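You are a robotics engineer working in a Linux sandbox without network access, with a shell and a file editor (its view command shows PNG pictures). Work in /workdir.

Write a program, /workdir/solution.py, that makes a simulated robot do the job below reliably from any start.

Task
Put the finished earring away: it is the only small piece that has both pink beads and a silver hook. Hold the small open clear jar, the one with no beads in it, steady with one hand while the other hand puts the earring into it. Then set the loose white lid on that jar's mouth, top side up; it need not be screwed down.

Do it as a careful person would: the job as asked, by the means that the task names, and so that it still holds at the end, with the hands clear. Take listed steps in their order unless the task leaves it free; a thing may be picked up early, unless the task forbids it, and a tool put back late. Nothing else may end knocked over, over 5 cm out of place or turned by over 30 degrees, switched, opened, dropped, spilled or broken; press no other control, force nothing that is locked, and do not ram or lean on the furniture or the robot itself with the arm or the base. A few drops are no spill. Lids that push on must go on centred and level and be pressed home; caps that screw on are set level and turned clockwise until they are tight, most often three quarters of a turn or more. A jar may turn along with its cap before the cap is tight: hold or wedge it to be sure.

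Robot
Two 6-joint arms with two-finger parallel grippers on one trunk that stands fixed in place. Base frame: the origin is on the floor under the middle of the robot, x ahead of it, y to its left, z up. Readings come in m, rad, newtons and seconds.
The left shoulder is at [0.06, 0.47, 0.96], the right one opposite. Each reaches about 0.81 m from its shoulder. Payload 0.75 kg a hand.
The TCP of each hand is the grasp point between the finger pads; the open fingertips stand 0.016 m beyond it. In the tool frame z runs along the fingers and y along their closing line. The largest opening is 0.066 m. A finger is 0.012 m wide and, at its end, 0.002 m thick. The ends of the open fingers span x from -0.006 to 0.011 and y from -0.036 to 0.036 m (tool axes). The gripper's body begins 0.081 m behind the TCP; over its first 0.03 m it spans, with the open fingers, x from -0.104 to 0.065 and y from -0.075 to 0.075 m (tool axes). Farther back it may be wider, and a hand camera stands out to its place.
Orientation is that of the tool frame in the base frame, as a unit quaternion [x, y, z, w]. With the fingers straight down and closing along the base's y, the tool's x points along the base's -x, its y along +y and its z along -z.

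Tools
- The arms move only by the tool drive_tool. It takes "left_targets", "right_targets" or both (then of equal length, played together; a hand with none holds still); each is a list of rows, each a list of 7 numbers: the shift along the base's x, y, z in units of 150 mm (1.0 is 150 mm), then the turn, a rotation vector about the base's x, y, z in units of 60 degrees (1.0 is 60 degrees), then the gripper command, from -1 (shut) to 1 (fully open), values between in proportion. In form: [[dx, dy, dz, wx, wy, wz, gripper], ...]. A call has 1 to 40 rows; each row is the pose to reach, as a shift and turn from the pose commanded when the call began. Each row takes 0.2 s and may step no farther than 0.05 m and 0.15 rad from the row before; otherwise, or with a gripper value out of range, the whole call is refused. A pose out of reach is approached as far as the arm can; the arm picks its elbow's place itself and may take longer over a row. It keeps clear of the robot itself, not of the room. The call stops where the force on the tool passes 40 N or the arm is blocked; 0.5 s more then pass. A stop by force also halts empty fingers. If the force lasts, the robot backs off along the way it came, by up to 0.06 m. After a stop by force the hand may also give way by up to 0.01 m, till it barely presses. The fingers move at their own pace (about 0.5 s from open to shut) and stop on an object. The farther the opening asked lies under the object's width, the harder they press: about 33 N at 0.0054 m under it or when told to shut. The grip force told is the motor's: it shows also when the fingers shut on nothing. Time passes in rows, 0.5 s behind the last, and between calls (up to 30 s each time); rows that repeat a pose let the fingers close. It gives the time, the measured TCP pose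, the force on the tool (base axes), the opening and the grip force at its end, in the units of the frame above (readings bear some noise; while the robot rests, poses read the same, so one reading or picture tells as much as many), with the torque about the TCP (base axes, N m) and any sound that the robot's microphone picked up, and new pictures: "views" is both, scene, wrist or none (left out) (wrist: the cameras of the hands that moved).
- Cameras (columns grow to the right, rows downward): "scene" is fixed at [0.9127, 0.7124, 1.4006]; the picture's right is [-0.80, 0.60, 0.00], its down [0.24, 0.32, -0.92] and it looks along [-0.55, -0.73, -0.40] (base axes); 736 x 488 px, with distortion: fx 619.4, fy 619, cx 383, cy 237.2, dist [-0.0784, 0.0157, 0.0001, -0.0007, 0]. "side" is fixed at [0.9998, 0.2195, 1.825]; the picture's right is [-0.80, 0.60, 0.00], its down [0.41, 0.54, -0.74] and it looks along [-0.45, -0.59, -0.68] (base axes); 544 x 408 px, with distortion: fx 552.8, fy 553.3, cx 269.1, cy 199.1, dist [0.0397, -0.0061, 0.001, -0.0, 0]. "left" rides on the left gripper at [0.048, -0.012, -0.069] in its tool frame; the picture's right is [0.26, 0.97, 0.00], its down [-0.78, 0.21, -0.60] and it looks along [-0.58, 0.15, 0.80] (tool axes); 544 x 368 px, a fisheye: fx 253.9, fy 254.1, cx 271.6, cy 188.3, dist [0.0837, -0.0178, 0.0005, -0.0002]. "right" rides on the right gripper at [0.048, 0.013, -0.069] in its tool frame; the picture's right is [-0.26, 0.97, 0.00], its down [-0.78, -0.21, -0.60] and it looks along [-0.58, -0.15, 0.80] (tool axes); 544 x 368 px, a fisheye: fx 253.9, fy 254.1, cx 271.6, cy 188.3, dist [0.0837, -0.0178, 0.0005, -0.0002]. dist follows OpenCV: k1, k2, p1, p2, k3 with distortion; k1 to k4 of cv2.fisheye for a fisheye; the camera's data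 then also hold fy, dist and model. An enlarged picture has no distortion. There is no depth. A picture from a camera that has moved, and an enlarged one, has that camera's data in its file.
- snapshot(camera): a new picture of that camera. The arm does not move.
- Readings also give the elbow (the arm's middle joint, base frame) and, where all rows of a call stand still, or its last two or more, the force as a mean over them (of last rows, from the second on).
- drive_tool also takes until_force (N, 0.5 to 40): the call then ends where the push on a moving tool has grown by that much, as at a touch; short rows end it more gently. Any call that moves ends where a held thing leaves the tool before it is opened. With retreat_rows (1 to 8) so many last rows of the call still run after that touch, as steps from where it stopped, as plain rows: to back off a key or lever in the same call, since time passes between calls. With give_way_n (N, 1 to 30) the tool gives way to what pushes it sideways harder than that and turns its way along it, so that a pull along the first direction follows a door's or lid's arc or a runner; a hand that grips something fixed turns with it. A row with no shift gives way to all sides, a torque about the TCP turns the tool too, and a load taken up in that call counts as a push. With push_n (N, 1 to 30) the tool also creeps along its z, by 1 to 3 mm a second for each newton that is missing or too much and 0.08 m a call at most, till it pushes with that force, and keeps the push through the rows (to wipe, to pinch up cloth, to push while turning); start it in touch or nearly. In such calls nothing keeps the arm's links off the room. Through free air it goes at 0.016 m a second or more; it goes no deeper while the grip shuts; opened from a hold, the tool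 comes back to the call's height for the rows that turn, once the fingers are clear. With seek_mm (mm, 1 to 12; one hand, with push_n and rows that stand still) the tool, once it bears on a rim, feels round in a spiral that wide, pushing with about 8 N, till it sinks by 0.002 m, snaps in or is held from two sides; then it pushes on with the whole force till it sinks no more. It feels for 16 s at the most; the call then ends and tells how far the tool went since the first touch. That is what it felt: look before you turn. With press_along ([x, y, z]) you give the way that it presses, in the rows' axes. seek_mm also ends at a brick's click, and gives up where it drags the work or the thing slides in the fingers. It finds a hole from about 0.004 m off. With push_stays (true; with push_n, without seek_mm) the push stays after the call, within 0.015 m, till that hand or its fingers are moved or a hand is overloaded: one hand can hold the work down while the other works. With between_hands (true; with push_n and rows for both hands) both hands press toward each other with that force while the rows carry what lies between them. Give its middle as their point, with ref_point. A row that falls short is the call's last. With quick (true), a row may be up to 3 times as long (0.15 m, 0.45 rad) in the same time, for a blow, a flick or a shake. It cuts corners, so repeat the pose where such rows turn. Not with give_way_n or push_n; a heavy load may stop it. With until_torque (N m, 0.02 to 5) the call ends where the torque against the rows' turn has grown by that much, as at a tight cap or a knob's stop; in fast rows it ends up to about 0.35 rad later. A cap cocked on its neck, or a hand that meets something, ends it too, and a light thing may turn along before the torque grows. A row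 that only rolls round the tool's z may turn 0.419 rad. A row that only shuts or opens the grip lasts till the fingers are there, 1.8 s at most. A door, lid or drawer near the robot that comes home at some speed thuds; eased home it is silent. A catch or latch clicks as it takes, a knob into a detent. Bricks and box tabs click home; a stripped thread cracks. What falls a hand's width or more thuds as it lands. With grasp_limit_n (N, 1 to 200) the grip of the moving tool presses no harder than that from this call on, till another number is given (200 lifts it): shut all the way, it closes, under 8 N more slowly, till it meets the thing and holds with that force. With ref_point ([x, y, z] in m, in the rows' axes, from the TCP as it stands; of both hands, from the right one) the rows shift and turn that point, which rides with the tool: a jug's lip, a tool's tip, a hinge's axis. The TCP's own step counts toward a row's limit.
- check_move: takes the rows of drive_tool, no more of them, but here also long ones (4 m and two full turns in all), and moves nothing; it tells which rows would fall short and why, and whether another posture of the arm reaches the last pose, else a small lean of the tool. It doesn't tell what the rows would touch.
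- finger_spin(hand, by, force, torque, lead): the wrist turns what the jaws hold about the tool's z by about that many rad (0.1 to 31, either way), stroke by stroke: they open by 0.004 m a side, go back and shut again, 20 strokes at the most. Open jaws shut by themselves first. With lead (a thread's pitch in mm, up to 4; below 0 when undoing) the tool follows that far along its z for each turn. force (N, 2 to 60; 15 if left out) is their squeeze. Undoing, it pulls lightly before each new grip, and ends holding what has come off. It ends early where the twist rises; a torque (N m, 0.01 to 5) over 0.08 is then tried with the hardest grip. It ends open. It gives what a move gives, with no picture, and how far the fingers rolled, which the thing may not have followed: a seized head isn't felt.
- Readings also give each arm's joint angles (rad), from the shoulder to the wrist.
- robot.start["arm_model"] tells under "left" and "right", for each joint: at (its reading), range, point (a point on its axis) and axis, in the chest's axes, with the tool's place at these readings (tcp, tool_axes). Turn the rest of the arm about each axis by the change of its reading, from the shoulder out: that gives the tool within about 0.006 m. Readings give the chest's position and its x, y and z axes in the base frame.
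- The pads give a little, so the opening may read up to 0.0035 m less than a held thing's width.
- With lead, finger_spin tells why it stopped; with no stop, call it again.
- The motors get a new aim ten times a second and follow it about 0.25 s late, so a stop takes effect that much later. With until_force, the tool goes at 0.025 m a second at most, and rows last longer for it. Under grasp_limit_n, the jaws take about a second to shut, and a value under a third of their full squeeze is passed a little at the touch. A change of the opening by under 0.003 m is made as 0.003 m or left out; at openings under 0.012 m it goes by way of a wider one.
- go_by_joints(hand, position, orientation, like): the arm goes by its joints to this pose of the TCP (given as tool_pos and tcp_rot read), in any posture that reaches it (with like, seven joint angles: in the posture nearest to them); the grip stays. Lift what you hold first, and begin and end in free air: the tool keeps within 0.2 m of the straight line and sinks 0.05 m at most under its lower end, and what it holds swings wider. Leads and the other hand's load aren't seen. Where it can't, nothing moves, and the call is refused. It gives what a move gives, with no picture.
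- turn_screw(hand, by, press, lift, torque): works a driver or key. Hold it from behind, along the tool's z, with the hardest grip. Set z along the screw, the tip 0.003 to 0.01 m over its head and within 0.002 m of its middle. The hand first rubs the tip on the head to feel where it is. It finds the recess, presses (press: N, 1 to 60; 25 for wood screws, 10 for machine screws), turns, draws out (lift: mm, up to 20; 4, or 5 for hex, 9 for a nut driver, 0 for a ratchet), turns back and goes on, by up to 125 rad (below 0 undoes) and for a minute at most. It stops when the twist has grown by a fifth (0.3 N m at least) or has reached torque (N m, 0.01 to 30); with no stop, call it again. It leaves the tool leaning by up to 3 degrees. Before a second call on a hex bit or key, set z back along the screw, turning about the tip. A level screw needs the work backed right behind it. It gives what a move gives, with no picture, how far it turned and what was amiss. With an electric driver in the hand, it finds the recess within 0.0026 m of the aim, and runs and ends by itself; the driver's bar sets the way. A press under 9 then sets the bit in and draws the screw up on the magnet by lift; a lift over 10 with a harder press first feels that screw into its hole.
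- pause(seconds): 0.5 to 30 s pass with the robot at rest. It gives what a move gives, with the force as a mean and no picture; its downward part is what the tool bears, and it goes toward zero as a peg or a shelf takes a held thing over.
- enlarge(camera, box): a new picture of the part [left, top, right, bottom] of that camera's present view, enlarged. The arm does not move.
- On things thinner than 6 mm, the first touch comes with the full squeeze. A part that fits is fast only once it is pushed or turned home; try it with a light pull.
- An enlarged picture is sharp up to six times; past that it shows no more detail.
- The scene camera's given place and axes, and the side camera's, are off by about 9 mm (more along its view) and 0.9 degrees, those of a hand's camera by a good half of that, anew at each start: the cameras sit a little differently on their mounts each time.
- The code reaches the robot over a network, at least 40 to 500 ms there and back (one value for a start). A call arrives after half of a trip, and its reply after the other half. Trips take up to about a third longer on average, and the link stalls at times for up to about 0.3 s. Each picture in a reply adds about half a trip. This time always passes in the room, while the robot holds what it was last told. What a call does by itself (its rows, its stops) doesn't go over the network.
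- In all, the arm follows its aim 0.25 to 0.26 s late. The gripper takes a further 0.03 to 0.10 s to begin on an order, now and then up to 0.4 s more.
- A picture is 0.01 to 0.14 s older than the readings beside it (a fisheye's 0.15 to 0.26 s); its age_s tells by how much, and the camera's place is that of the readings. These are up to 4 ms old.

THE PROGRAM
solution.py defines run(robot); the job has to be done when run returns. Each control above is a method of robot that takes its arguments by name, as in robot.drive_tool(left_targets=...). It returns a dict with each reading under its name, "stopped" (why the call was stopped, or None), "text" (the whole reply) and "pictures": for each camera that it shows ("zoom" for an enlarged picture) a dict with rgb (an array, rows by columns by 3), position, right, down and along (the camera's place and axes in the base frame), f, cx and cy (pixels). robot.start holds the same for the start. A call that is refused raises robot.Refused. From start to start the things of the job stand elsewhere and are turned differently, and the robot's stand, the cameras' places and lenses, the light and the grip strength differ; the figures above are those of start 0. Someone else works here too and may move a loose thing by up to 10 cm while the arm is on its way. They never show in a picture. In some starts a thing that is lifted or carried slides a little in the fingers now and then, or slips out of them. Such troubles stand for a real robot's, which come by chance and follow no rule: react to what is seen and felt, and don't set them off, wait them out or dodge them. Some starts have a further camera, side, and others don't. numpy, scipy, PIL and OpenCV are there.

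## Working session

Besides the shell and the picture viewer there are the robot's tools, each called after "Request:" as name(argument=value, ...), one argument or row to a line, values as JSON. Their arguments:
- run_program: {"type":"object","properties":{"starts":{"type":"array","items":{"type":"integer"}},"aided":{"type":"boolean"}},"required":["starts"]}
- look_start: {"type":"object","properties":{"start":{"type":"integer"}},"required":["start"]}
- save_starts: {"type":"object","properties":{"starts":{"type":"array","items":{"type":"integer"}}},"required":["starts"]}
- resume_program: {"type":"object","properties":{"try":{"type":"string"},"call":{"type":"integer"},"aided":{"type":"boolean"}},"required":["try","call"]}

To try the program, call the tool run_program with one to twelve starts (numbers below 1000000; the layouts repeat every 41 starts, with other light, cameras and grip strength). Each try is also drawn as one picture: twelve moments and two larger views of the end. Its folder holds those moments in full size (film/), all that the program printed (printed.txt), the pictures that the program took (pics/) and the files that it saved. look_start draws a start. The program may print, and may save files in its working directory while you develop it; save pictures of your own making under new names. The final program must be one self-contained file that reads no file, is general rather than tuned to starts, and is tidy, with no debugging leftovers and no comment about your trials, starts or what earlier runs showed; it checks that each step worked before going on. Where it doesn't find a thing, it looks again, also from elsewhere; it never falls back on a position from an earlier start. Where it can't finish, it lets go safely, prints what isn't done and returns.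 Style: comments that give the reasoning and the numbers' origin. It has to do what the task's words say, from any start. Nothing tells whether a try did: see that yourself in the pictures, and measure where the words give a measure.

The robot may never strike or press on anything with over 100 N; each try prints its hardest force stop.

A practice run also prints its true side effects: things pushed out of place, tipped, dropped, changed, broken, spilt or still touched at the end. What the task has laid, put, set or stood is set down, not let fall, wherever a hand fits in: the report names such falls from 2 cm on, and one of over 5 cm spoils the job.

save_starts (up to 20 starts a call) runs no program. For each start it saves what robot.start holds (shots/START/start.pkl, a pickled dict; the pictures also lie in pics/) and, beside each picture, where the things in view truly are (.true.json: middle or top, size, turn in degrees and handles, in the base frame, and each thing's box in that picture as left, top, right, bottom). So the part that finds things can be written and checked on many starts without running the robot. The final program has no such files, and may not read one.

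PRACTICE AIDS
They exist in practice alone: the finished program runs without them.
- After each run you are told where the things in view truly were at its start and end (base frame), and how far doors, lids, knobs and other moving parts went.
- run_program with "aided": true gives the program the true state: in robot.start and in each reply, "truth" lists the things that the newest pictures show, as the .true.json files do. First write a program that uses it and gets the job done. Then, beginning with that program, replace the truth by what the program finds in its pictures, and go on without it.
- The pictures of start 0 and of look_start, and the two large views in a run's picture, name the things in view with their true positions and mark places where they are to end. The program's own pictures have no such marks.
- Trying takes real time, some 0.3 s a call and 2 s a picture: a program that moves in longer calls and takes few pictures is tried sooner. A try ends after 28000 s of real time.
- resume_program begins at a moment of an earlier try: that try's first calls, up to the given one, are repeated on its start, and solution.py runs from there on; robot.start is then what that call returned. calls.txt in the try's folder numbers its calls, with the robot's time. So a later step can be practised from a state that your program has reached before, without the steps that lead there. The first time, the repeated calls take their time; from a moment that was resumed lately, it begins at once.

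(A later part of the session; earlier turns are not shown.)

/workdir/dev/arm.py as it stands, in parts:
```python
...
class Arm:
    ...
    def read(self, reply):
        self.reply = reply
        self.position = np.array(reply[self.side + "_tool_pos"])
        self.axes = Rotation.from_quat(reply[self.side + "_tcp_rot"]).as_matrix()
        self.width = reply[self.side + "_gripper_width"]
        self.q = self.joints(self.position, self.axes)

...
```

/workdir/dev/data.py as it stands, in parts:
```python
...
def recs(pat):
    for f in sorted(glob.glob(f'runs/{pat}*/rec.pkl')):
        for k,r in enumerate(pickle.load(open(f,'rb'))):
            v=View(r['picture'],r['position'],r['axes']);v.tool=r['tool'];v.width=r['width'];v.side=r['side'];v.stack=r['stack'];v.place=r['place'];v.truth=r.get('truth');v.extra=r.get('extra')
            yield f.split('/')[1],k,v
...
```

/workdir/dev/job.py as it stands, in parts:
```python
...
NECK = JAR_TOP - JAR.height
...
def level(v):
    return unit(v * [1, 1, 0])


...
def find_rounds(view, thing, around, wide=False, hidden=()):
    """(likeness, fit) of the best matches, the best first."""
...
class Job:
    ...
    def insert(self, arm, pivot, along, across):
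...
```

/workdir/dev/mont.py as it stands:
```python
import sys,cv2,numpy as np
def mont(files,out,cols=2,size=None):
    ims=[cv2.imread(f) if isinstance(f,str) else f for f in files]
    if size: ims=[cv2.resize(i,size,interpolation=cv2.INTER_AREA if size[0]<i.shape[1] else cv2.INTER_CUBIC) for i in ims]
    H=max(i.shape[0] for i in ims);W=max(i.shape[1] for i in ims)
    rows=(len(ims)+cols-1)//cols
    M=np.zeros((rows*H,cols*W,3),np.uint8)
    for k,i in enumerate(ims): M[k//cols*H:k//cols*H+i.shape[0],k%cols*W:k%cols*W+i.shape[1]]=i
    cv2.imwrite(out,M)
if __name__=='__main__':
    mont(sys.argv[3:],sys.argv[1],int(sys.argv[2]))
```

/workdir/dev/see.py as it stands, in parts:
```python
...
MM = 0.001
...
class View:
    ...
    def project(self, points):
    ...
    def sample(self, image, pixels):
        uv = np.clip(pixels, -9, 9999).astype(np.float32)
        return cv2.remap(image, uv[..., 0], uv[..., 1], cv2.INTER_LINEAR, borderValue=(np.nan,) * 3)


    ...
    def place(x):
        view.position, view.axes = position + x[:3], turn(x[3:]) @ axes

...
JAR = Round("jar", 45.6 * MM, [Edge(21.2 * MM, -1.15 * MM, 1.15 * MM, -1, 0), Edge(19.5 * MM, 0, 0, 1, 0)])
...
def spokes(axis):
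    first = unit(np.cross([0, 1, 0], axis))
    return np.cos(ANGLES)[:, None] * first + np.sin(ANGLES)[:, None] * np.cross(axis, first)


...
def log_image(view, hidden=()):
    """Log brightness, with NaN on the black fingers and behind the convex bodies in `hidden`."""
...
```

```bash
cd /workdir && cat dev/job.py
```

```text
from arm import *

JAR_TOP = 58 * MM
NECK = JAR_TOP - JAR.height
MOUTH = 17 * MM
TIPS = np.array([3.7 * MM, 0, TIP])
CARRY = BENCH + 0.105
TILT = 14 * DEG
SEAT = 18.5 * MM
HEIGHTS = {"jar": JAR.height, "lid": LID.height, "earring": BEAD}


class Missing(Trouble):
    pass


def level(v):
    return unit(v * [1, 1, 0])


def on_level(view, point, height):
    return view.position + (point - view.position) * (height - view.position[2]) / (point - view.position)[2]


def plumb(fit, point):
    """The middle of an upright round thing, as a hand with this point has to go to it."""
    return point + turn(np.cross(fit.axis, UP)) @ (fit.centre - point)


def find_rounds(view, thing, around, wide=False, hidden=()):
    """(likeness, fit) of the best matches, the best first."""
    image = log_image(view, hidden)
    half, count = (0.3, 7) if wide else (0.08, 4)
    fits = [(score, fit_round(view, image, thing, centre, axis)) for score, centre, axis in round_candidates(view, image, thing, around, half, wide)[:count]]
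    fits = [(score * fit.quality, fit) for score, fit in fits if abs(fit.centre[2] - around[2]) < (0.045 if wide else 0.03)]
    return sorted([match for match in fits if wide or thing is not LID or is_flat(view, image, match[1])], key=lambda match: -match[0])


def sightings(view):
    """For each thing, (likeness, place) of what looks like it in a wide picture."""
    middle = on_level(view, view.position + view.axes @ [0, -0.3, 1], BENCH)
    jars, lids = ([(likeness, on_level(view, fit.centre, BENCH + thing.height)) for likeness, fit in
                   find_rounds(view, thing, middle + thing.height * UP, wide=True)] for thing in (JAR, LID))
    spots = pink_spots(view, middle + BEAD * UP, 0.3)
    return {
        "jar": [(v, p) for v, p in jars if v > 0.09 and not any(w > 0.5 and apart(p, q) < 0.04 for w, q in lids)],
        "lid": [(v, p) for v, p in lids if v > 0.25 and not any(w > 0.2 and apart(p, q) < 0.04 for w, q in jars)],
        "earring": [(np.exp(-abs(np.log(area * strength / 5.3e-6))) / sum(apart(centre, s[0]) < 0.1 for s in spots), centre)
                    for centre, _, area, strength in spots if area * strength > 2e-6]}


def best(options):
    options = [o for o in options if np.isfinite(o[0])]
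    if not options:
        raise Trouble("no pose in reach")
    return min(options, key=lambda o: o[0])[1:]


def deepest(axes, pivot):
    """Where, from the middle of the jar's rim, the fingertips get lowest with the opened fingers clear of the neck."""
    fingers = (finger_points(0.011, np.arange(0, 0.04, 0.002)) - TIPS) @ axes.T
    way = level(axes[:, 2] + 0.01 * axes[:, 0])
    for depth in np.arange(14, -8, -1) * MM:
        options = []
        for shift in np.arange(-8, 9) * MM:
            points = fingers + shift * way - depth * UP
            inward = MOUTH - np.hypot(points[:, 0], points[:, 1])
            gap = np.where(points[:, 2] < 0, inward, np.hypot(np.maximum(inward, 0), points[:, 2])).min()
            if gap > 2.5 * MM and apart(pivot, -shift * way) < 9 * MM:
                options.append((-gap, shift * way - depth * UP))
        if options:
            return best(options)[0]
    return 8 * MM * UP - pivot * [1, 1, 0]


class Job:
    def __init__(self, robot):
        self.arms = [Arm(robot, "left"), Arm(robot, "right")]
        self.hints = {name: [] for name in HEIGHTS}
        self.place = {}
        self.troubles = Trouble, robot.Refused
        for arm in self.arms:
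            self.observe(arm.view(arm.lens))

    def nearest(self, point):
        return min(self.arms, key=lambda arm: (arm.load is not None, apart(arm.shoulder, point)))

    def other(self, arm):
        return self.arms[arm is self.arms[0]]

    def posts(self, *names):
        return [(self.place[n] + (NECK * UP if n == "jar" else 0), 23 * MM) for n in names if n in self.place]

    # ---- getting about
    def rise(self, arm, height=CARRY):
        if arm.at(TIPS)[2] < height - 0.008:
            arm.line(arm.position + (height - arm.at(TIPS)[2]) * UP)

    def travel(self, arm, position, axes):
        self.rise(arm)
        arm.swing(position, axes)

    def park(self, arm):
        outward = np.sign(arm.shoulder[1])
        position = arm.shoulder + [0.27, -0.08 * outward, 0.06]
        if np.linalg.norm(arm.position - position) > 0.05:
            self.travel(arm, position, stance(np.pi - 0.3 * outward))

    def hover(self, arm, point, aside=0):
        """Puts the point into the part of the camera's picture that the fingers leave free."""
        offset = arm.mount[0] + 0.2 * unit(np.array([-0.15, 0, 1]))
        options = []
        for lean in range(0, 60, 5):
            for facing in range(-90, 120, 30):
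                axes = stance(bearing(arm.shoulder - point) + facing * DEG, lean * DEG)
                position = point - axes @ offset
                position[2] = max(position[2], CARRY + TIP)
                options.append((lean / 30 + abs(facing - aside) / 90 + shortfall(arm.margin(position, axes), 0.2, 0.03), position, axes))
        pose = best(options)
        self.park(self.other(arm))
        if not arm.load:
            arm.opening = 0.066
        self.travel(arm, *pose)

    # ---- looking
    def observe(self, view):
        seen = sightings(view)
        for name, found in seen.items():
            note(' observe', name, *[x for f in found[:4] for x in f])
            self.hints[name] += [(likeness, p) for likeness, p in found if min(apart(arm.shoulder, p) for arm in self.arms) < 0.7]
        return seen

    def measure_round(self, arm, thing, guess, view=None, hidden=()):
        fits = find_rounds(view or arm.close_view(guess, 0.055), thing, guess, hidden=hidden)
        note(' measure', arm.side, thing.name, *[x for v, f in fits[:1] for x in (f.centre, f.axis, f.quality, v)], [round(float(f.quality), 2) for _, f in fits[1:]])
        if not fits or fits[0][1].quality < 0.6:
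            raise Missing(f"the {thing.name} is not where it was")
        self.place[thing.name] = fits[0][1].centre
        return fits[0][1]

    def measure_earring(self, arm, guess, strict=False):
        view = arm.close_view(guess, 0.05)
        hidden = [cylinder(top, UP, radius + MM, top[2] - BENCH) for top, radius in self.posts("jar")] if strict else ()
        fits = []
        for centre, angle, _, _ in pink_spots(view, guess, 0.03):
            cover, stray, direction, side = fit_hook(view, centre, angle, hidden)
            note(' measure earring', centre, cover, stray, direction, side)
            fits.append((2.5 * stray * strict - cover, centre, direction, side))
        if not fits or min(fit[0] for fit in fits) > (-0.62 if strict else -0.4):
            raise Trouble("no pink beads on a hook here")
        self.place["earring"], direction, side = best(fits)
        return self.place["earring"], direction, side

    def confirm(self, name, guess):
        arm = self.nearest(guess)
        for _ in range(3):
            self.hover(arm, guess)
            near = [(apart(p, guess) - 0.1 * likeness, p) for likeness, p in self.observe(arm.view())[name] if apart(p, guess) < 0.13]
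            seen = best(near)[0] if near else guess
            if apart(seen, guess) < 0.035:
                break
            guess = seen
        if name == "earring":
            return self.measure_earring(arm, seen, strict=True)
        return self.measure_round(arm, JAR if name == "jar" else LID, seen)

    def surveys(self):
        for lean in (0, 20):
            for angle in (50, 10, -30, -65):
                for arm in self.arms[::-1]:
                    way = -np.sign(arm.shoulder[1]) * angle * DEG
                    if not arm.load:
                        yield arm, arm.shoulder + 0.42 * heading(way) + 0.04 * UP, stance(way + np.pi, lean * DEG)

    def find(self, name):
        """Looks closely at the likeliest place; where that fails, surveys the bench from one pose after another."""
        if name in self.place:
            self.hints[name] = [(9, self.place.pop(name))]
        tried = []
        for survey in [None, *self.surveys()]:
            if survey:
                arm, position, axes = survey
                self.park(self.other(arm))
                arm.opening = 0.066
                self.travel(arm, position, axes)
                self.observe(arm.view())
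            for _ in range(2):
                hints = [(-likeness, p) for likeness, p in self.hints[name] if all(apart(p, q) > 0.03 for q in tried)]
                if hints:
                    tried += best(hints)
                    with suppress(Trouble):
                        return self.confirm(name, tried[-1])
        raise Trouble(f"the {name} was not found")

    # ---- the earring
    def plan_pick(self, arm, centre, direction):
        outline = hand_points(0.018)
        options = []
        for flip, lean, skew, sway in product((0, 1), range(-20, 35, 5), (0, 12, -12, 24, -24), (0, 10, -10)):
            tilt = lean * DEG * (1 if flip else -1)
            axes = stance(direction + flip * np.pi + skew * DEG, tilt, sway * DEG)
            point = TIPS + [np.clip(tilt / (25 * DEG), -1, 1) * 3.8 * MM, 0, 0]
            position = centre - BEAD * UP - axes @ point
            cost = ((25 - lean) / 40) ** 2 + 0.3 * flip + (skew / 20) ** 2 + (sway / 10) ** 2
            cost += shortfall(arm.margin(position, axes, 0.1), 0.2, 0.03)
            cost += 3 * shortfall(clearance(position + outline @ axes.T, self.posts("jar", "lid")), 0.015, 0.002)
            options.append((cost, axes, point, (flip, lean, skew, sway, round(float(cost), 2))))
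        note('pick plan', best(options)[2])
        return best(options)[:2]

    def pick_earring(self):
        centre, planned, side = self.find("earring")
        arm = self.nearest(centre)
        axes, point = self.plan_pick(arm, centre, planned)
        arm.opening = 0.018
        self.travel(arm, centre + 0.1 * UP - axes @ point, axes)
        for height in (0.035, 0.008):
            centre, direction, side = self.measure_earring(arm, centre)
            arm.place(point, centre + height * UP, about(2, direction - planned) @ axes, 2 * MM)
        centre, direction, side = self.measure_earring(arm, centre)
        for _ in range(4):
            grasp = about(2, direction - planned) @ axes
            if not arm.touch_down(point, centre - 0.025 * UP, grasp):
                raise Trouble("the bench was not felt")
            centre, direction, side = self.measure_earring(arm, np.r_[centre[:2], arm.at(point)[2] + BEAD])
            off = about(2, -direction) @ (centre - arm.at(point))
            note(' floor', arm.at(point), off)
            if abs(off[0]) < 1.6 * MM and abs(off[1]) < 3.5 * MM:
                break
            arm.line(arm.position + 0.008 * UP)
            arm.place(point, centre + 0.005 * UP, grasp)
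        arm.grip(0, 12)
        note(' width', arm.width)
        arm.take("earring", 3 * MM, 8 * MM)
        pivot = point + arm.axes.T @ (BEAD * UP + PIVOT * heading(direction))
        along, across = (arm.axes.T @ heading(direction + angle) for angle in (0, -side * np.pi / 2))
        self.rise(arm)
        return arm, pivot, along, across

    def step_aside(self, arm):
        spot = arm.at(TIPS)
        outward = np.sign(arm.shoulder[1])
        spot[1] = outward * max(outward * spot[1], outward * self.place["jar"][1] + 0.2)
        stances = [stance(bearing(arm.shoulder - spot), lean * DEG) for lean in range(0, 50, 5)]
        axes, = best([(k / 4 + shortfall(arm.margin(spot - a @ TIPS, a), 0.3, 0.03), a) for k, a in enumerate(stances)])
        self.travel(arm, spot - axes @ TIPS, axes)

    def hold_jar(self, holder):
        point = TIPS - [0, 0, 7 * MM]
        ring = self.place["jar"]
        outline = hand_points(0.066)
        options = []
        for aside, lean in product(range(-80, 85, 10), (50, 55, 60)):
            axes = stance(bearing(holder.shoulder - ring) + aside * DEG, lean * DEG)
            position = ring - 0.022 * UP - axes @ point
            cost = ((lean - 55) / 10) ** 2 + (aside / 60) ** 2 + shortfall(holder.margin(position, axes, 0.08), 0.25, 0.03)
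            cost += 2 * shortfall(clearance(position + outline @ axes.T, self.posts("lid")), 0.025, 0.005)
            cost += 2 * shortfall(axes[:, 2] @ level(self.other(holder).shoulder - ring), 0.5, -0.3)
            options.append((cost, axes, (aside, lean, round(float(cost), 2))))
        axes, plan = best(options)
        note('hold plan', plan)
        back = -level(axes[:, 2])
        holder.opening = 0.066
        self.travel(holder, ring + 0.06 * UP + 0.025 * back - axes @ point, axes)
        for offset in (0.025 * UP + 0.015 * back, -0.022 * UP):
            ring = plumb(self.measure_round(holder, JAR, ring), holder.at(point))
            holder.place(point, ring + offset, axes, 1.5 * MM)
        holder.grip(0, 8)
        note(' held', holder.width)
        holder.take("jar", 0.040, 0.049)

    def insert(self, arm, pivot, along, across):
        ring, holder = self.place["jar"], self.other(arm)
        other = holder.position + hand_points(0.046) @ holder.axes.T
        outline = hand_points(0.008)
        options = []
        for facing, lean in product(range(0, 360, 10), range(-45, 50, 5)):
            axes = stance(facing * DEG, lean * DEG)
            position = ring + 0.006 * UP - axes @ TIPS
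            steep = np.arcsin(-(axes @ along)[2])
            cost = (lean / 30) ** 2 + shortfall(arm.margin(position, axes, 0.06), 0.2, 0.03) + shortfall(steep, 45 * DEG, 10 * DEG)
            if np.isfinite(cost):
                points = position + outline @ axes.T
                gap = np.linalg.norm(points[16:, None] - other[None], axis=2).min()
                cost += 2 * shortfall(gap, 0.04, 0.015) + shortfall(clearance(points, []), 0.03, 0.01)
                options.append((cost, axes, (facing, lean, round(steep / DEG), round(float(gap), 3), round(float(cost), 2))))
        axes, plan = best(options)
        note('insert plan', plan)
        hook = pivot + 4.5 * MM * across
        self.travel(arm, ring + 0.06 * UP + 0.04 * level(arm.shoulder - ring) - axes @ hook, axes)
        arm.line(ring + 0.058 * UP - axes @ hook, axes)
        for height in (0.031, 0.029):
            ring = plumb(self.measure_round(arm, JAR, ring), arm.at(hook))
            arm.place(hook, ring + (NECK + height) * UP, axes)
        arm.place(hook, ring + (NECK + 0.008) * UP, axes, 2 * MM, step=0.006)
        end = deepest(axes, axes @ (pivot - TIPS))
        note(' deepest', end)
        arm.place(TIPS, ring + NECK * UP + end + MM * axes @ across, axes, 2 * MM, 2, 0.005)
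        note(' at', arm.at(TIPS) - ring - NECK * UP)
        arm.release(0.011)
        arm.line(arm.position + 0.05 * UP)

    def earring_in_jar(self):
        for aside in (0, 60):
            fit = self.find("jar") if not aside else None
            arm = self.nearest(self.place["jar"])
            if aside:
                self.hover(arm, self.place["jar"], aside)
                fit = self.measure_round(arm, JAR, self.place["jar"])
            floor = fit.centre - (JAR.height - 6 * MM) * fit.axis
            spots = pink_spots(arm.close_view(floor, 0.04), floor, 0.035)
            note(' in jar', *[x for s in spots for x in (s[0] - floor, s[2] * s[3] * 1e6)])
            if any(apart(centre, floor) < 22 * MM for centre, *_ in spots):
                return True
        return False

    def stow_earring(self):
        self.find("jar")
        arm, *grasp = self.pick_earring()
        self.step_aside(arm)
        holder = self.other(arm)
        try:
            self.hold_jar(holder)
        except Trouble as trouble:
            print(f"{trouble}: looking for the jar again"); note("!!", trouble)
            self.let_go(holder)
            self.find("jar")
            self.hold_jar(holder)
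        floor = cylinder(self.place["jar"] - (JAR.height - 0.014) * UP, UP, 0.023, 0.016)
        before = pink_amount(holder.view(), floor)
        self.insert(arm, *grasp)
        self.park(arm)
        gain = pink_amount(holder.view(), floor) - before
        note('pink', before * 1e6, gain * 1e6)
        self.let_go(holder)
        if gain < 1.5e-6 and not self.earring_in_jar():
            raise Trouble("the earring is not seen in the jar")

    # ---- the lid
    def plan_lid(self):
        lid, ring = self.place["lid"], self.place["jar"]
        outline = hand_points(0.06)
        options = []
        for arm, lean in product(self.arms, range(20, 55, 5)):
            picks, sets = [], []
            outward = level(ring - arm.shoulder)
            for facing in range(0, 360, 10):
                axes = stance(facing * DEG, lean * DEG)
                position = lid - 0.006 * UP - axes @ TIPS
                gap = clearance(position + outline @ axes.T, self.posts("jar") if apart(lid, ring) > 0.02 else [])
                picks.append((arm.strain(position + 0.015 * level(lid - arm.shoulder), axes, 0.09) + 3 * shortfall(gap, 0.02, 0.003), axes, facing))
                for way in (1, -1):
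                    tilted = turn(-way * TILT * outward) @ axes
                    sets.append((arm.strain(ring + 0.012 * UP + 0.025 * outward - tilted @ TIPS, tilted, 0.07) + abs(axes[:, 1] @ outward), tilted, way, facing))
            pick, put = (min(found, key=lambda option: option[0]) for found in (picks, sets))
            options.append((pick[0] + 2 * put[0] + ((lean - 28) / 20) ** 2, arm, pick[1], *put[1:3], (arm.side, lean, pick[2], put[2:], round(float(pick[0]), 2), round(float(put[0]), 2))))
        note('lid plan', best(options)[4])
        return best(options)[:4]

    def pick_lid(self, arm, planned):
        point = TIPS + [4.8 * MM, 0, 0]
        lid = self.place["lid"]
        arm.opening = 0.062
        self.travel(arm, np.r_[lid[:2], max(CARRY, lid[2] + 0.06)] - planned @ point, planned)
        arm.line(arm.vantage(lid, planned, point, 0.055), planned)
        for height in (0.025, -0.005):
            fit = self.measure_round(arm, LID, lid)
            lid = plumb(fit, arm.at(point)) if lid[2] < BENCH + 0.04 else fit.centre
            if height > 0:
                axes = turn(np.cross(UP, fit.axis)) @ planned
            grasp = lid + 0.003 * level(axes[:, 0])
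            arm.place(point, grasp + height * UP, axes, 2 * MM)
        arm.nudge(point, grasp - 0.0095 * UP, 1.5 * MM)
        top, axis = arm.axes.T @ (lid - arm.position) * [1, 0, 1], arm.axes.T @ fit.axis
        arm.grip(0, 12)
        note(' lid width', arm.width, top, axis)
        arm.take("lid", 0.040, 0.049)
        self.rise(arm, max(CARRY, lid[2] + 0.04))
        return top, axis

    def lid_in_hand(self, arm, view, top, axis):
        image = log_image(view)
        fits = [fit_round(view, image, SHADED_LID, arm.at(top + shift), arm.axes @ axis, 0.1, arm.axes[:, 1])
                for shift in np.array([[0, 0, 0], [4, 0, 0], [-4, 0, 0], [0, 0, 4], [0, 0, -4]]) * MM]
        fit = max(fits, key=lambda fit: fit.quality - np.linalg.norm(fit.centre - arm.at(top)) / 0.03)
        note(' in hand', arm.axes.T @ (fit.centre - arm.position), arm.axes.T @ fit.axis, [round(float(f.quality), 2) for f in fits])
        if fit.quality < 0.5:
            raise Trouble("the lid has shifted in the fingers")
        return arm.axes.T @ (fit.centre - arm.position), arm.axes.T @ fit.axis

    def set_lid(self, arm, axes, way, top, axis):
        def outline():
            return [cylinder(arm.at(top + MM * axis), arm.axes @ axis, 23.5 * MM, 14 * MM)]

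        ring, clear = self.place["jar"], -0.5 * MM
        self.travel(arm, arm.vantage(ring, axes, top, 0.09), axes)
        for _ in range(7):
            view = arm.close_view((ring + arm.at(top)) / 2, 0.065)
            top, axis = self.lid_in_hand(arm, view, top, axis)
            fit = self.measure_round(arm, JAR, ring, view, outline())
            ring, low = plumb(fit, arm.at(top)), way * heading(arm.q[0] + np.pi / 2)
            twist = np.cross(arm.axes @ axis, unit(fit.axis + np.tan(TILT) * low))
            note(' ring', ring, 'twist', twist / DEG / 1000, 'height', (arm.at(top) - ring)[2] * 1000, 'elbow', arm.q[2])
            if np.linalg.norm(twist) > 2.5 * DEG or not 0.05 < (arm.at(top) - ring)[2] < 0.068:
                axes = turn(twist) @ arm.axes
            else:
                start = ring + (NECK + clear) * UP + LID.height * unit(UP + np.tan(TILT) * low) + 5 * MM * low
                arm.place(top, start + 5 * MM * UP, axes, 2 * MM)
                arm.nudge(top, start)
                arm.sweep(top, -way * (11 * MM + (arm.at(top) - start) @ low))
                note(' slid', np.array([low, np.cross(UP, low), UP]) @ (arm.at(top) - start))
                EXTRA.update(top2=top, axis2=axis, ring=ring, upright=fit.axis, low=low)
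                mouth = arm.at(top - LID.height * axis)
                under = mouth - (mouth - ring)[2] * fit.axis
                view = arm.close_view(under, 0.045)
                starts = [(under + MM * (a * low + b * np.cross(UP, low)), fit.axis) for a in range(-6, 7, 3) for b in (-1.5, 1.5)]
                seen = best_fit(view, log_image(view, outline()), SHADED_JAR, starts, tilt_doubt=0.005, pinned=fit.axis)
                off = (under - seen.centre) @ low
                note(' hooked', np.array([low, np.cross(UP, low), UP]) @ (under - seen.centre), seen.quality, seen.seen)
                ring = np.r_[mouth[:2], ring[2]] - off * low
                if apart(under - MM * low, seen.centre) < 3.5 * MM and seen.quality > 0.5 * min(seen.seen / 0.6, 1):
                    arm.release(0.06)
                    return ring, fit.axis
                print("the lid has not caught on the neck"); note('!! not hooked')
                clear += np.sign(off) * 1.5 * MM
                arm.line(arm.position + 0.02 * UP)
            arm.place(top, arm.vantage(ring, axes, top, 0.059) + axes @ top, axes, 3 * MM)
        raise Trouble("the lid does not go onto the neck")

    def check_lid(self, arm, ring, upright):
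        self.place["jar"], self.place["lid"] = ring, ring + SEAT * UP
        arm.line(arm.position + 0.04 * UP)
        seat = self.place["lid"] + 0.04 * (UP - upright)
        view = arm.close_view(seat, 0.045)
        tilts = 0.2 * np.array([[0, 0, 0], [1, 0, 0], [-1, 0, 0], [0, 1, 0], [0, -1, 0]])
        fit = best_fit(view, log_image(view), SHADED_LID, [(seat + h * UP, turn(t) @ upright) for h in (0, 4 * MM) for t in tilts], tilt_doubt=0.2, search=3.5 * MM)
        height, tilt = (fit.centre - seat) @ upright, np.arccos(fit.axis @ upright)
        note(' seated', fit.centre - seat, height * 1000, tilt / DEG, fit.quality)
        if fit.quality < 0.5 or height > 4 * MM or tilt > 7 * DEG:
            raise Trouble("the lid is not seated")

    def close_jar(self):
        self.find("lid")
        arm, pick, put, way = self.plan_lid()
        self.park(self.other(arm))
        grasp = self.pick_lid(arm, pick)
        try:
            jar = self.set_lid(arm, put, way, *grasp)
        except Missing as trouble:
            print(f"{trouble}: looking for it again"); note("!!", trouble)
            self.find("jar")
            self.park(self.other(arm))
            jar = self.set_lid(arm, put, way, *grasp)
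        self.check_lid(arm, *jar)

    def let_go(self, arm):
        arm.rest()
        if arm.load == "jar":
            arm.release(0.066)
            arm.line(arm.position + 0.07 * UP - 0.02 * level(arm.axes[:, 2]))
        elif arm.load and arm.width > 2 * MM:
            position, axes = arm.origins[arm.load]
            self.travel(arm, position + 0.1 * UP, axes)
            arm.line(position + 0.012 * UP, axes)
            arm.touch_down(np.zeros(3), position - 0.012 * UP, axes)
            arm.release(arm.width + 0.014)
        arm.load = None
        self.rise(arm)

    def attempt(self, step):
        for _ in range(4):
            try:
                step()
                return True
            except self.troubles as trouble:
                print(f"{trouble}: letting go"); note("!!", trouble)
                for arm in sorted(self.arms, key=lambda arm: arm.load == "jar"):
                    with suppress(*self.troubles):
                        self.let_go(arm)
        return False


def run(robot):
    job = Job(robot)
    with suppress(*job.troubles):
        job.find("lid")
    if not job.attempt(job.stow_earring):
        print("Not done: the earring is not in the jar, and the lid is not on.")
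    elif not job.attempt(job.close_jar):
        print("Not done: the earring is in the jar, but the lid is not seated on it.")
    for arm in job.arms:
        with suppress(*job.troubles):
            job.park(arm)
```

```bash
cd /workdir && cat dev/wrapper.py dev/data.py dev/t13.py dev/rep.py dev/pics.py; ls runs | tail -20
```

```text
import sys; sys.path.insert(0,'/workdir/dev')
import job, arm, pickle, inspect, json, numpy as np
np.set_printoptions(suppress=True,linewidth=200)
REC=[];T={}
MODE=open('/workdir/dev/mode').read().strip()
_view=arm.Arm.view
def view(self,picture=None):
    v=_view(self,picture)
    st=[f.function for f in inspect.stack()[1:5]]
    if picture is not self.lens or st[0]!='close_view':
        REC.append(dict(picture=v.picture,position=v.position,axes=v.axes,tool=(self.position,self.axes),width=self.width,side=self.side,stack=st,place=dict(J.place) if J else {},truth=dict(T),extra=dict(arm.EXTRA)))
        if 'jar lid' in T and 'spare bead jar' in T and ('set_lid' in st or 'check_lid' in st):
            d=T['jar lid']-T['spare bead jar'];l=arm.heading(self.q[0])
            arm.note('   true lid-jar (rad,tan,z)',np.array([d@l,d@np.cross(arm.UP,l),d[2]]),'jar',T['spare bead jar'])
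    return v
arm.Arm.view=view
J=None
_init=job.Job.__init__
def init(self,robot):
    global J
    _init(self,robot);J=self
job.Job.__init__=init
class Spy:
    def __init__(s,r): s.r=r
    def __getattr__(s,n):
        a=getattr(s.r,n)
        if n not in ('snapshot','enlarge'): return a
        def f(**k):
            rep=a(**k)
            for t in rep.get('truth',[]): T[t['name']]=np.array(t['centre'])
            return rep
        return f
def run(robot):
    if MODE=='lid': job.Job.stow_earring=lambda self: self.find('jar')
    try: job.run(Spy(robot))
    finally: pickle.dump(REC,open('rec.pkl','wb'))
from see import *
import pickle,glob,json,os
from scipy.spatial.transform import Rotation as R
np.set_printoptions(precision=4,suppress=True,linewidth=200)
def tool(r,h): return np.array(r[h+'_tool_pos']),R.from_quat(r[h+'_tcp_rot']).as_matrix()
def mounts(s):
    M={}
    for h in ('left','right'):
        p,Rt=tool(s,h);c=s['pictures'][h]
        M[h]=calibrate_mount(c,Rt.T@(c['position']-p),Rt.T@picture_axes(c),s[h+'_gripper_width'])
    return M
def hview(c,r,h,M):
    p,Rt=tool(r,h);v=View(c,p+Rt@M[h][0],Rt@M[h][1]);v.tool=(p,Rt);v.width=r[h+'_gripper_width'];return v
def starts():
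    for i in sorted(int(x) for x in os.listdir('shots')):
        s=pickle.load(open(f'shots/{i}/start.pkl','rb'));T={}
        for c in s['pictures']:
            for t in json.load(open(f'shots/{i}/pics/000_{c}.true.json'))['things']: T.setdefault(t['name'],np.array(t['centre']))
        yield i,s,T
def logviews(f):
    log=pickle.load(open(f,'rb'));M=mounts(log[0]);T={}
    for r in log:
        for t in r.get('truth',[]): T[t['name']]=np.array(t['centre'])
        if 'tag' not in r: continue
        k=list(r['pictures'])[0]
        if k!='zoom': h=k;last=r
        yield r['tag'],h,hview(r['pictures'][k],last,h,M),dict(T)
def recs(pat):
    for f in sorted(glob.glob(f'runs/{pat}*/rec.pkl')):
        for k,r in enumerate(pickle.load(open(f,'rb'))):
            v=View(r['picture'],r['position'],r['axes']);v.tool=r['tool'];v.width=r['width'];v.side=r['side'];v.stack=r['stack'];v.place=r['place'];v.truth=r.get('truth');v.extra=r.get('extra')
            yield f.split('/')[1],k,v
def ground(v,z):
    c=v.axes@np.r_[(np.array(v.rgb.shape[1::-1])/2-v.centre)/v.f,1]
    return v.position+c*(z-v.position[2])/c[2]
from data import *
from job import *
from mont import mont
import time,sys
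ims=[]
for pat in sys.argv[1:]:
 for run,k,v in recs(pat):
    if v.stack[0]=='close_view' and ('insert' in v.stack or 'hold_jar' in v.stack):
        o=[]
        for th in (JAR,SHADED_JAR):
            fs=find_rounds(v,th,v.place['jar'])
            if not fs: o.append(None);continue
            F=fs[0][1];o.append((round(float(fs[0][0]),2),round(float(F.quality),2),np.round(F.centre*1000).tolist(),np.round(F.axis[:2],2).tolist()))
        print(run[4:],k,v.stack[2],*o)
        im=v.rgb.astype(np.uint8)[...,::-1].copy()
        for p,a in zip(*F.debug[:2]): cv2.circle(im,tuple(int(x) for x in np.nan_to_num(p)),2,(0,255,0) if a>0.5 else (0,0,255),-1)
        cv2.putText(im,f'{run[4:]} {k}',(4,24),0,0.8,(0,0,255),2)
        ims.append(cv2.resize(im,(320,320),interpolation=cv2.INTER_AREA))
mont(ims,'v/a.png',5)
import sys,glob,re,os
for d in sorted(glob.glob(f'runs/{sys.argv[1]}*')):
    print('==',d)
    pat=sys.argv[2] if len(sys.argv)>2 else '.'
    if os.path.exists(d+'/notes.txt'):
        for l in open(d+'/notes.txt'):
            if re.search(pat,l) and (len(sys.argv)>2 or 'observe' not in l): print(l.rstrip()[:170])
import sys,glob,cv2,numpy as np,os
from mont import mont
d=glob.glob(f'runs/{sys.argv[1]}*')[0]
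fs=sorted(glob.glob(d+'/pics/*.png'))
sel=eval('fs['+sys.argv[2]+']') if ':' in sys.argv[2] else [f for f in fs if int(os.path.basename(f)[:3]) in eval(sys.argv[2]+',')]
S=int(sys.argv[4]) if len(sys.argv)>4 else 400
ims=[]
for f in sel:
    i=cv2.imread(f);k=S/max(i.shape[:2]);i=cv2.resize(i,None,fx=k,fy=k,interpolation=cv2.INTER_AREA)
    cv2.putText(i,os.path.basename(f)[:-4],(4,14),0,0.5,(0,0,255),1);ims.append(i)
mont(ims,'v/a.png',int(sys.argv[3]) if len(sys.argv)>3 else 4)
025_start3
026_start3
027_start3
028_start3
029_start3
030_start3
031_start3
032_start2
032_start22
033_start22
033_start27
033_start30
033_start4
034_start22
034_start27
034_start30
034_start6
035_start22
035_start37
035_start9
```

View /workdir/v/a.png

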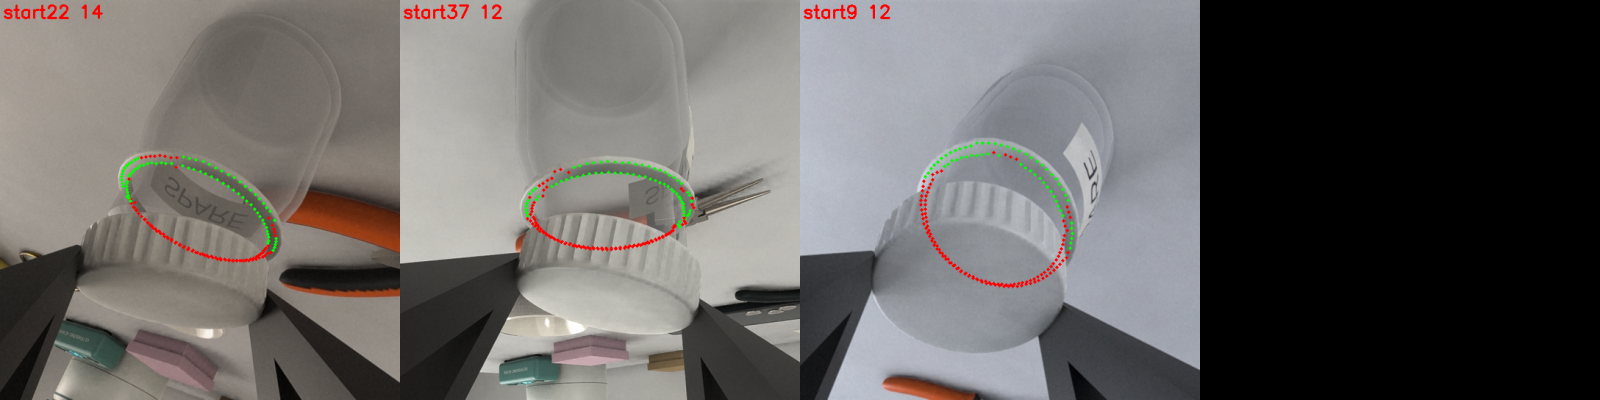

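```bash
cd /workdir && python dev/t13.py 033_start4 && python - <<'E'
import sys; sys.path.insert(0,'dev')
from data import *
from mont import mont
ims=[]
for run,k,v in recs('033_start4'):
    if k in (15,27,57) : ims.append(cv2.resize(v.rgb.astype(np.uint8)[...,::-1],(560,560),interpolation=cv2.INTER_AREA)); print(v.rgb.shape)
mont(ims,'v/b.png',3)
E
```

```text
start4 12 hold_jar (0.49, 0.94, [349.0, -22.0, 803.0], [0.01, 0.02]) (0.47, 0.78, [349.0, -22.0, 803.0], [0.01, 0.02])
start4 13 hold_jar (0.35, 0.82, [348.0, -22.0, 803.0], [0.01, 0.02]) (0.47, 0.84, [348.0, -22.0, 803.0], [0.02, 0.02])
start4 15 insert (0.16, 0.58, [352.0, -43.0, 785.0], [-0.02, -0.18]) (0.25, 0.48, [353.0, -40.0, 790.0], [0.01, -0.12])
start4 24 hold_jar (0.44, 0.83, [377.0, 48.0, 801.0], [0.02, 0.02]) (0.42, 0.76, [377.0, 48.0, 801.0], [0.02, 0.02])
start4 25 hold_jar (0.39, 0.83, [377.0, 50.0, 803.0], [0.01, 0.02]) (0.43, 0.81, [377.0, 49.0, 802.0], [0.01, 0.02])
start4 27 insert (0.14, 0.49, [383.0, 46.0, 797.0], [0.03, 0.07]) (0.21, 0.42, [382.0, 28.0, 785.0], [0.04, -0.11])
start4 54 hold_jar (0.58, 0.95, [369.0, 56.0, 803.0], [0.01, 0.01]) (0.51, 0.81, [369.0, 56.0, 803.0], [0.01, 0.02])
start4 55 hold_jar (0.37, 0.83, [369.0, 56.0, 802.0], [0.01, 0.02]) (0.43, 0.82, [369.0, 56.0, 802.0], [0.01, 0.02])
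start4 57 insert (0.15, 0.47, [373.0, 51.0, 812.0], [-0.0, 0.07]) (0.26, 0.48, [374.0, 39.0, 789.0], [0.01, -0.11])
(544, 544, 3)
(544, 544, 3)
(544, 544, 3)
```

View /workdir/v/b.png

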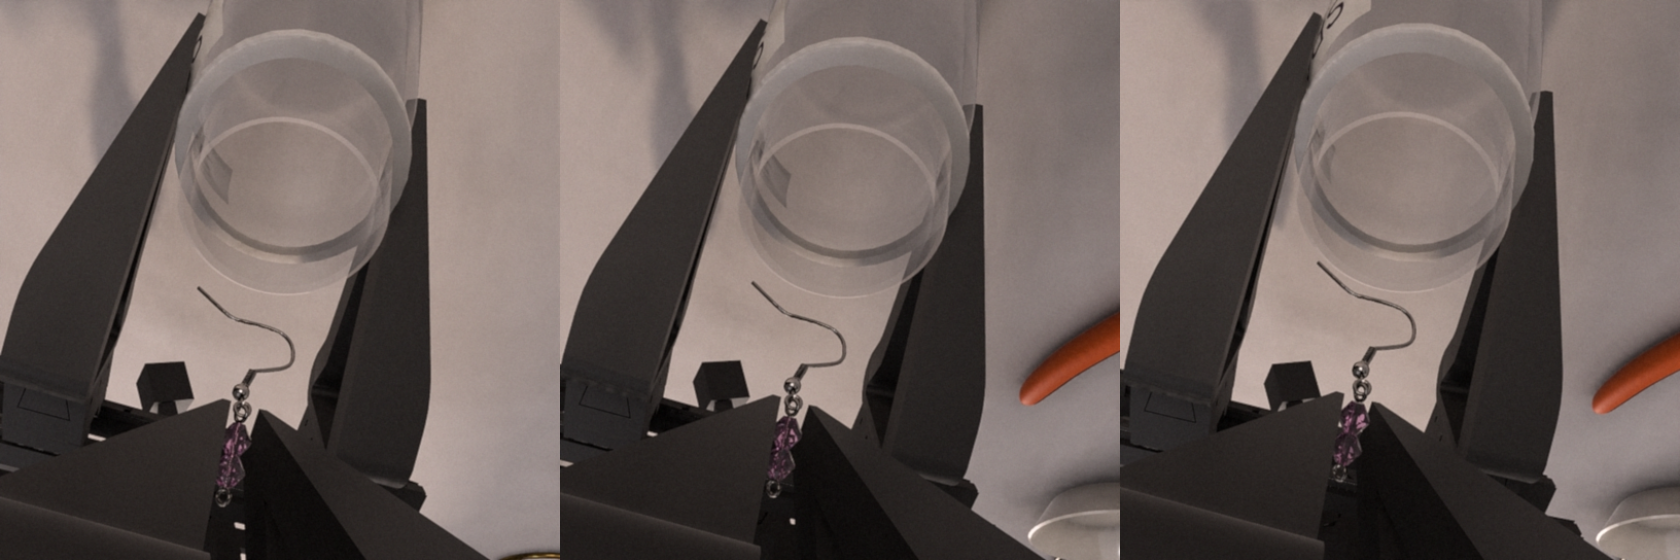

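```bash
cd /workdir && cat > dev/t20.py <<'E'
from data import *
from job import *
from mont import mont
import sys
ims=[]
for pat in ['032','033']:
 for run,k,v in recs(pat):
    if v.stack[0]=='close_view' and ('insert' in v.stack or 'hold_jar' in v.stack):
        fs=find_rounds(v,JAR,v.place['jar'])
        if not fs or fs[0][1].quality<0.75: continue
        F=fs[0][1]
        im=log_image(v)
        rays=spokes(F.axis);near=rays@level(v.position-F.centre)
        rr=np.arange(15,22,0.1)*MM
        rows=[]
        for sel in (near>0.8,near<-0.8):
            pts=F.centre+NECK*F.axis+rr[:,None,None]*rays[sel]
            p=np.nanmean(v.sample(im,v.project(pts)),1)
            rows.append(p-np.nanmean(p))
        ims.append((run[4:],k,v.stack[2],rows))
import matplotlib; matplotlib.use('Agg'); import matplotlib.pyplot as plt
f,a=plt.subplots(2,2,figsize=(14,8))
for n,k,s,rows in ims:
    for j in (0,1): a[int(s=='insert'),j].plot(rr/MM,rows[j],label=f'{n} {k}')
for x in a.ravel(): x.grid();x.legend(fontsize=6)
plt.savefig('v/a.png')
E
python dev/t20.py 2>&1 | tail -3
```

```text
    import matplotlib; matplotlib.use('Agg'); import matplotlib.pyplot as plt
    ^^^^^^^^^^^^^^^^^
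ModuleNotFoundError: No module named 'matplotlib'
```

View /workdir/v/a.png

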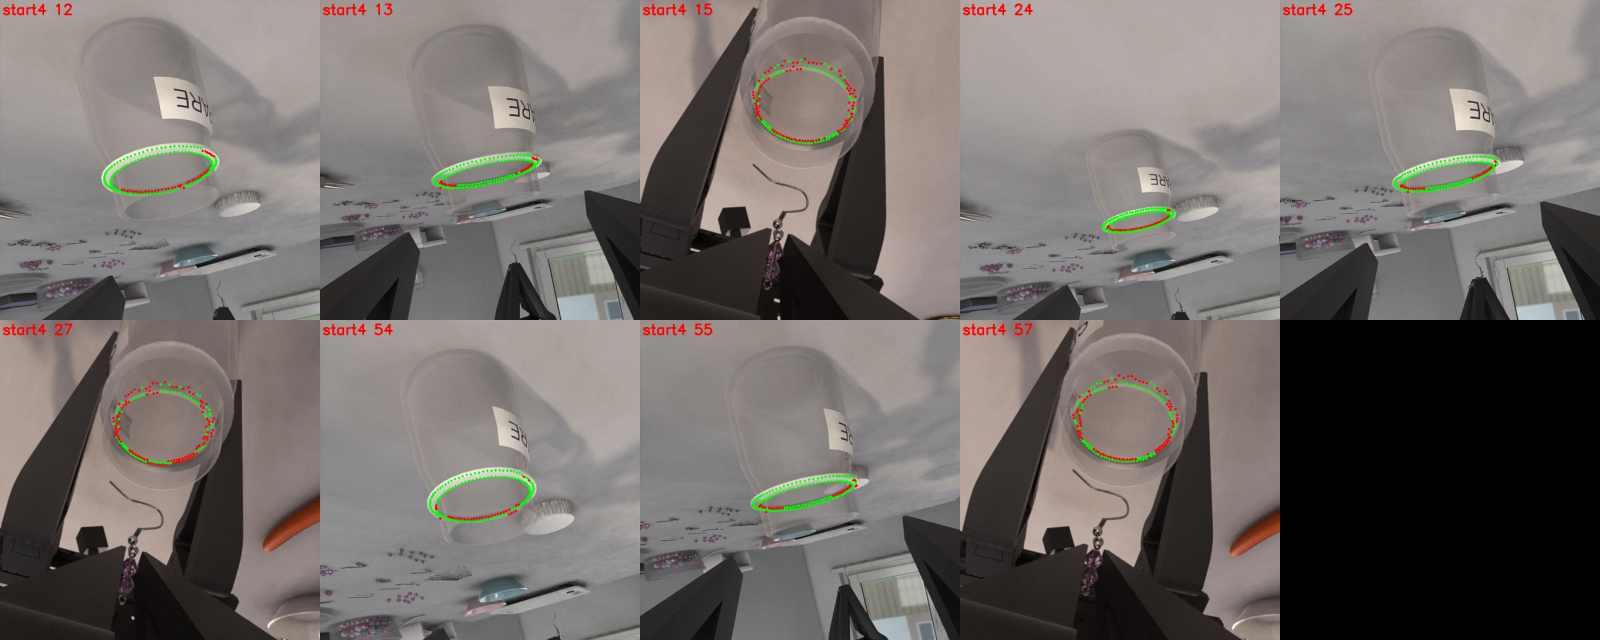

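```bash
cd /workdir && python - <<'E'
import re
s=open('dev/t20.py').read()
s=s[:s.index('import matplotlib')]
s+='''
for n,k,s,rows in ims:
    o=[]
    for r in rows:
        g=np.gradient(r)*10
        if not np.isfinite(g).all(): o.append(None);continue
        o.append((round(rr[g.argmax()]/MM,1),round(float(g.max()),2),round(rr[g.argmin()]/MM,1),round(float(g.min()),2)))
    print(n,k,s,*[str(x).replace('np.float64','') for x in o])
'''
open('dev/t20.py','w').write(s)
E
python dev/t20.py
```

```text
start2 15 hold_jar ((15.9), 0.0, (21.3), -0.03) ((18.4), 0.06, (16.9), -0.04)
start2 16 hold_jar ((20.0), 0.05, (18.5), -0.1) ((18.4), 0.05, (15.4), -0.03)
start2 18 insert ((17.6), 0.22, (17.1), -0.03) ((17.9), 0.1, (18.5), -0.23)
start2 19 insert ((17.7), 0.21, (18.2), -0.02) ((18.0), 0.34, (17.4), -0.26)
start22 16 hold_jar ((16.4), 0.02, (18.0), -0.11) ((18.4), 0.06, (15.9), -0.02)
start22 19 hold_jar ((16.8), 0.0, (19.0), -0.08) ((18.6), 0.05, (16.0), -0.03)
start22 20 hold_jar ((19.8), 0.04, (15.1), 0.01) ((20.5), 0.07, (17.9), -0.01)
start22 22 insert ((17.7), 0.22, (18.3), -0.11) ((15.8), 0.54, (18.6), -0.06)
start22 23 insert ((17.4), 0.25, (18.1), -0.1) ((18.0), 0.34, (17.0), -0.14)
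start22 16 hold_jar ((16.7), 0.01, (18.6), -0.1) ((18.6), 0.03, (21.2), -0.01)
start22 19 insert ((17.6), 0.28, (18.2), -0.16) ((15.5), 0.52, (18.1), -0.03)
start22 20 insert ((17.6), 0.3, (18.3), -0.18) ((15.8), 0.02, (18.5), -0.04)
start27 12 hold_jar ((19.6), 0.04, (15.4), -0.11) ((15.0), 0.02, (18.5), -0.02)
start27 13 hold_jar ((20.9), 0.01, (15.1), -0.01) ((18.0), -0.01, (21.7), -0.08)
start27 15 insert ((18.0), 0.29, (18.6), -0.23) ((17.6), 0.09, (18.4), -0.09)
start27 16 insert ((17.7), 0.36, (18.3), -0.28) ((20.1), 0.1, (19.1), -0.06)
start30 21 hold_jar ((18.4), 0.08, (15.1), -0.13) ((18.3), 0.07, (16.3), -0.04)
start30 22 hold_jar ((20.0), 0.04, (18.5), -0.09) ((18.4), 0.05, (15.0), -0.03)
start30 24 insert ((17.6), 0.31, (18.3), -0.19) ((18.0), 0.17, (18.7), -0.23)
start30 25 insert ((17.9), 0.34, (18.5), -0.28) ((17.7), 0.05, (19.8), -0.03)
start4 12 hold_jar ((19.7), 0.02, (21.9), -0.03) ((18.9), 0.01, (16.0), -0.03)
start4 13 hold_jar ((19.4), 0.04, (15.7), 0.0) ((21.7), -0.0, (20.4), -0.03)
start4 24 hold_jar ((21.5), 0.01, (17.5), -0.01) ((19.2), -0.01, (21.6), -0.02)
start4 25 hold_jar ((18.8), 0.05, (15.0), 0.0) ((21.1), 0.02, (16.8), -0.01)
start4 54 hold_jar ((18.7), 0.06, (15.1), -0.04) ((19.4), 0.0, (16.5), -0.03)
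start4 55 hold_jar ((19.6), 0.03, (15.2), -0.01) ((15.0), -0.03, (21.5), -0.08)
```

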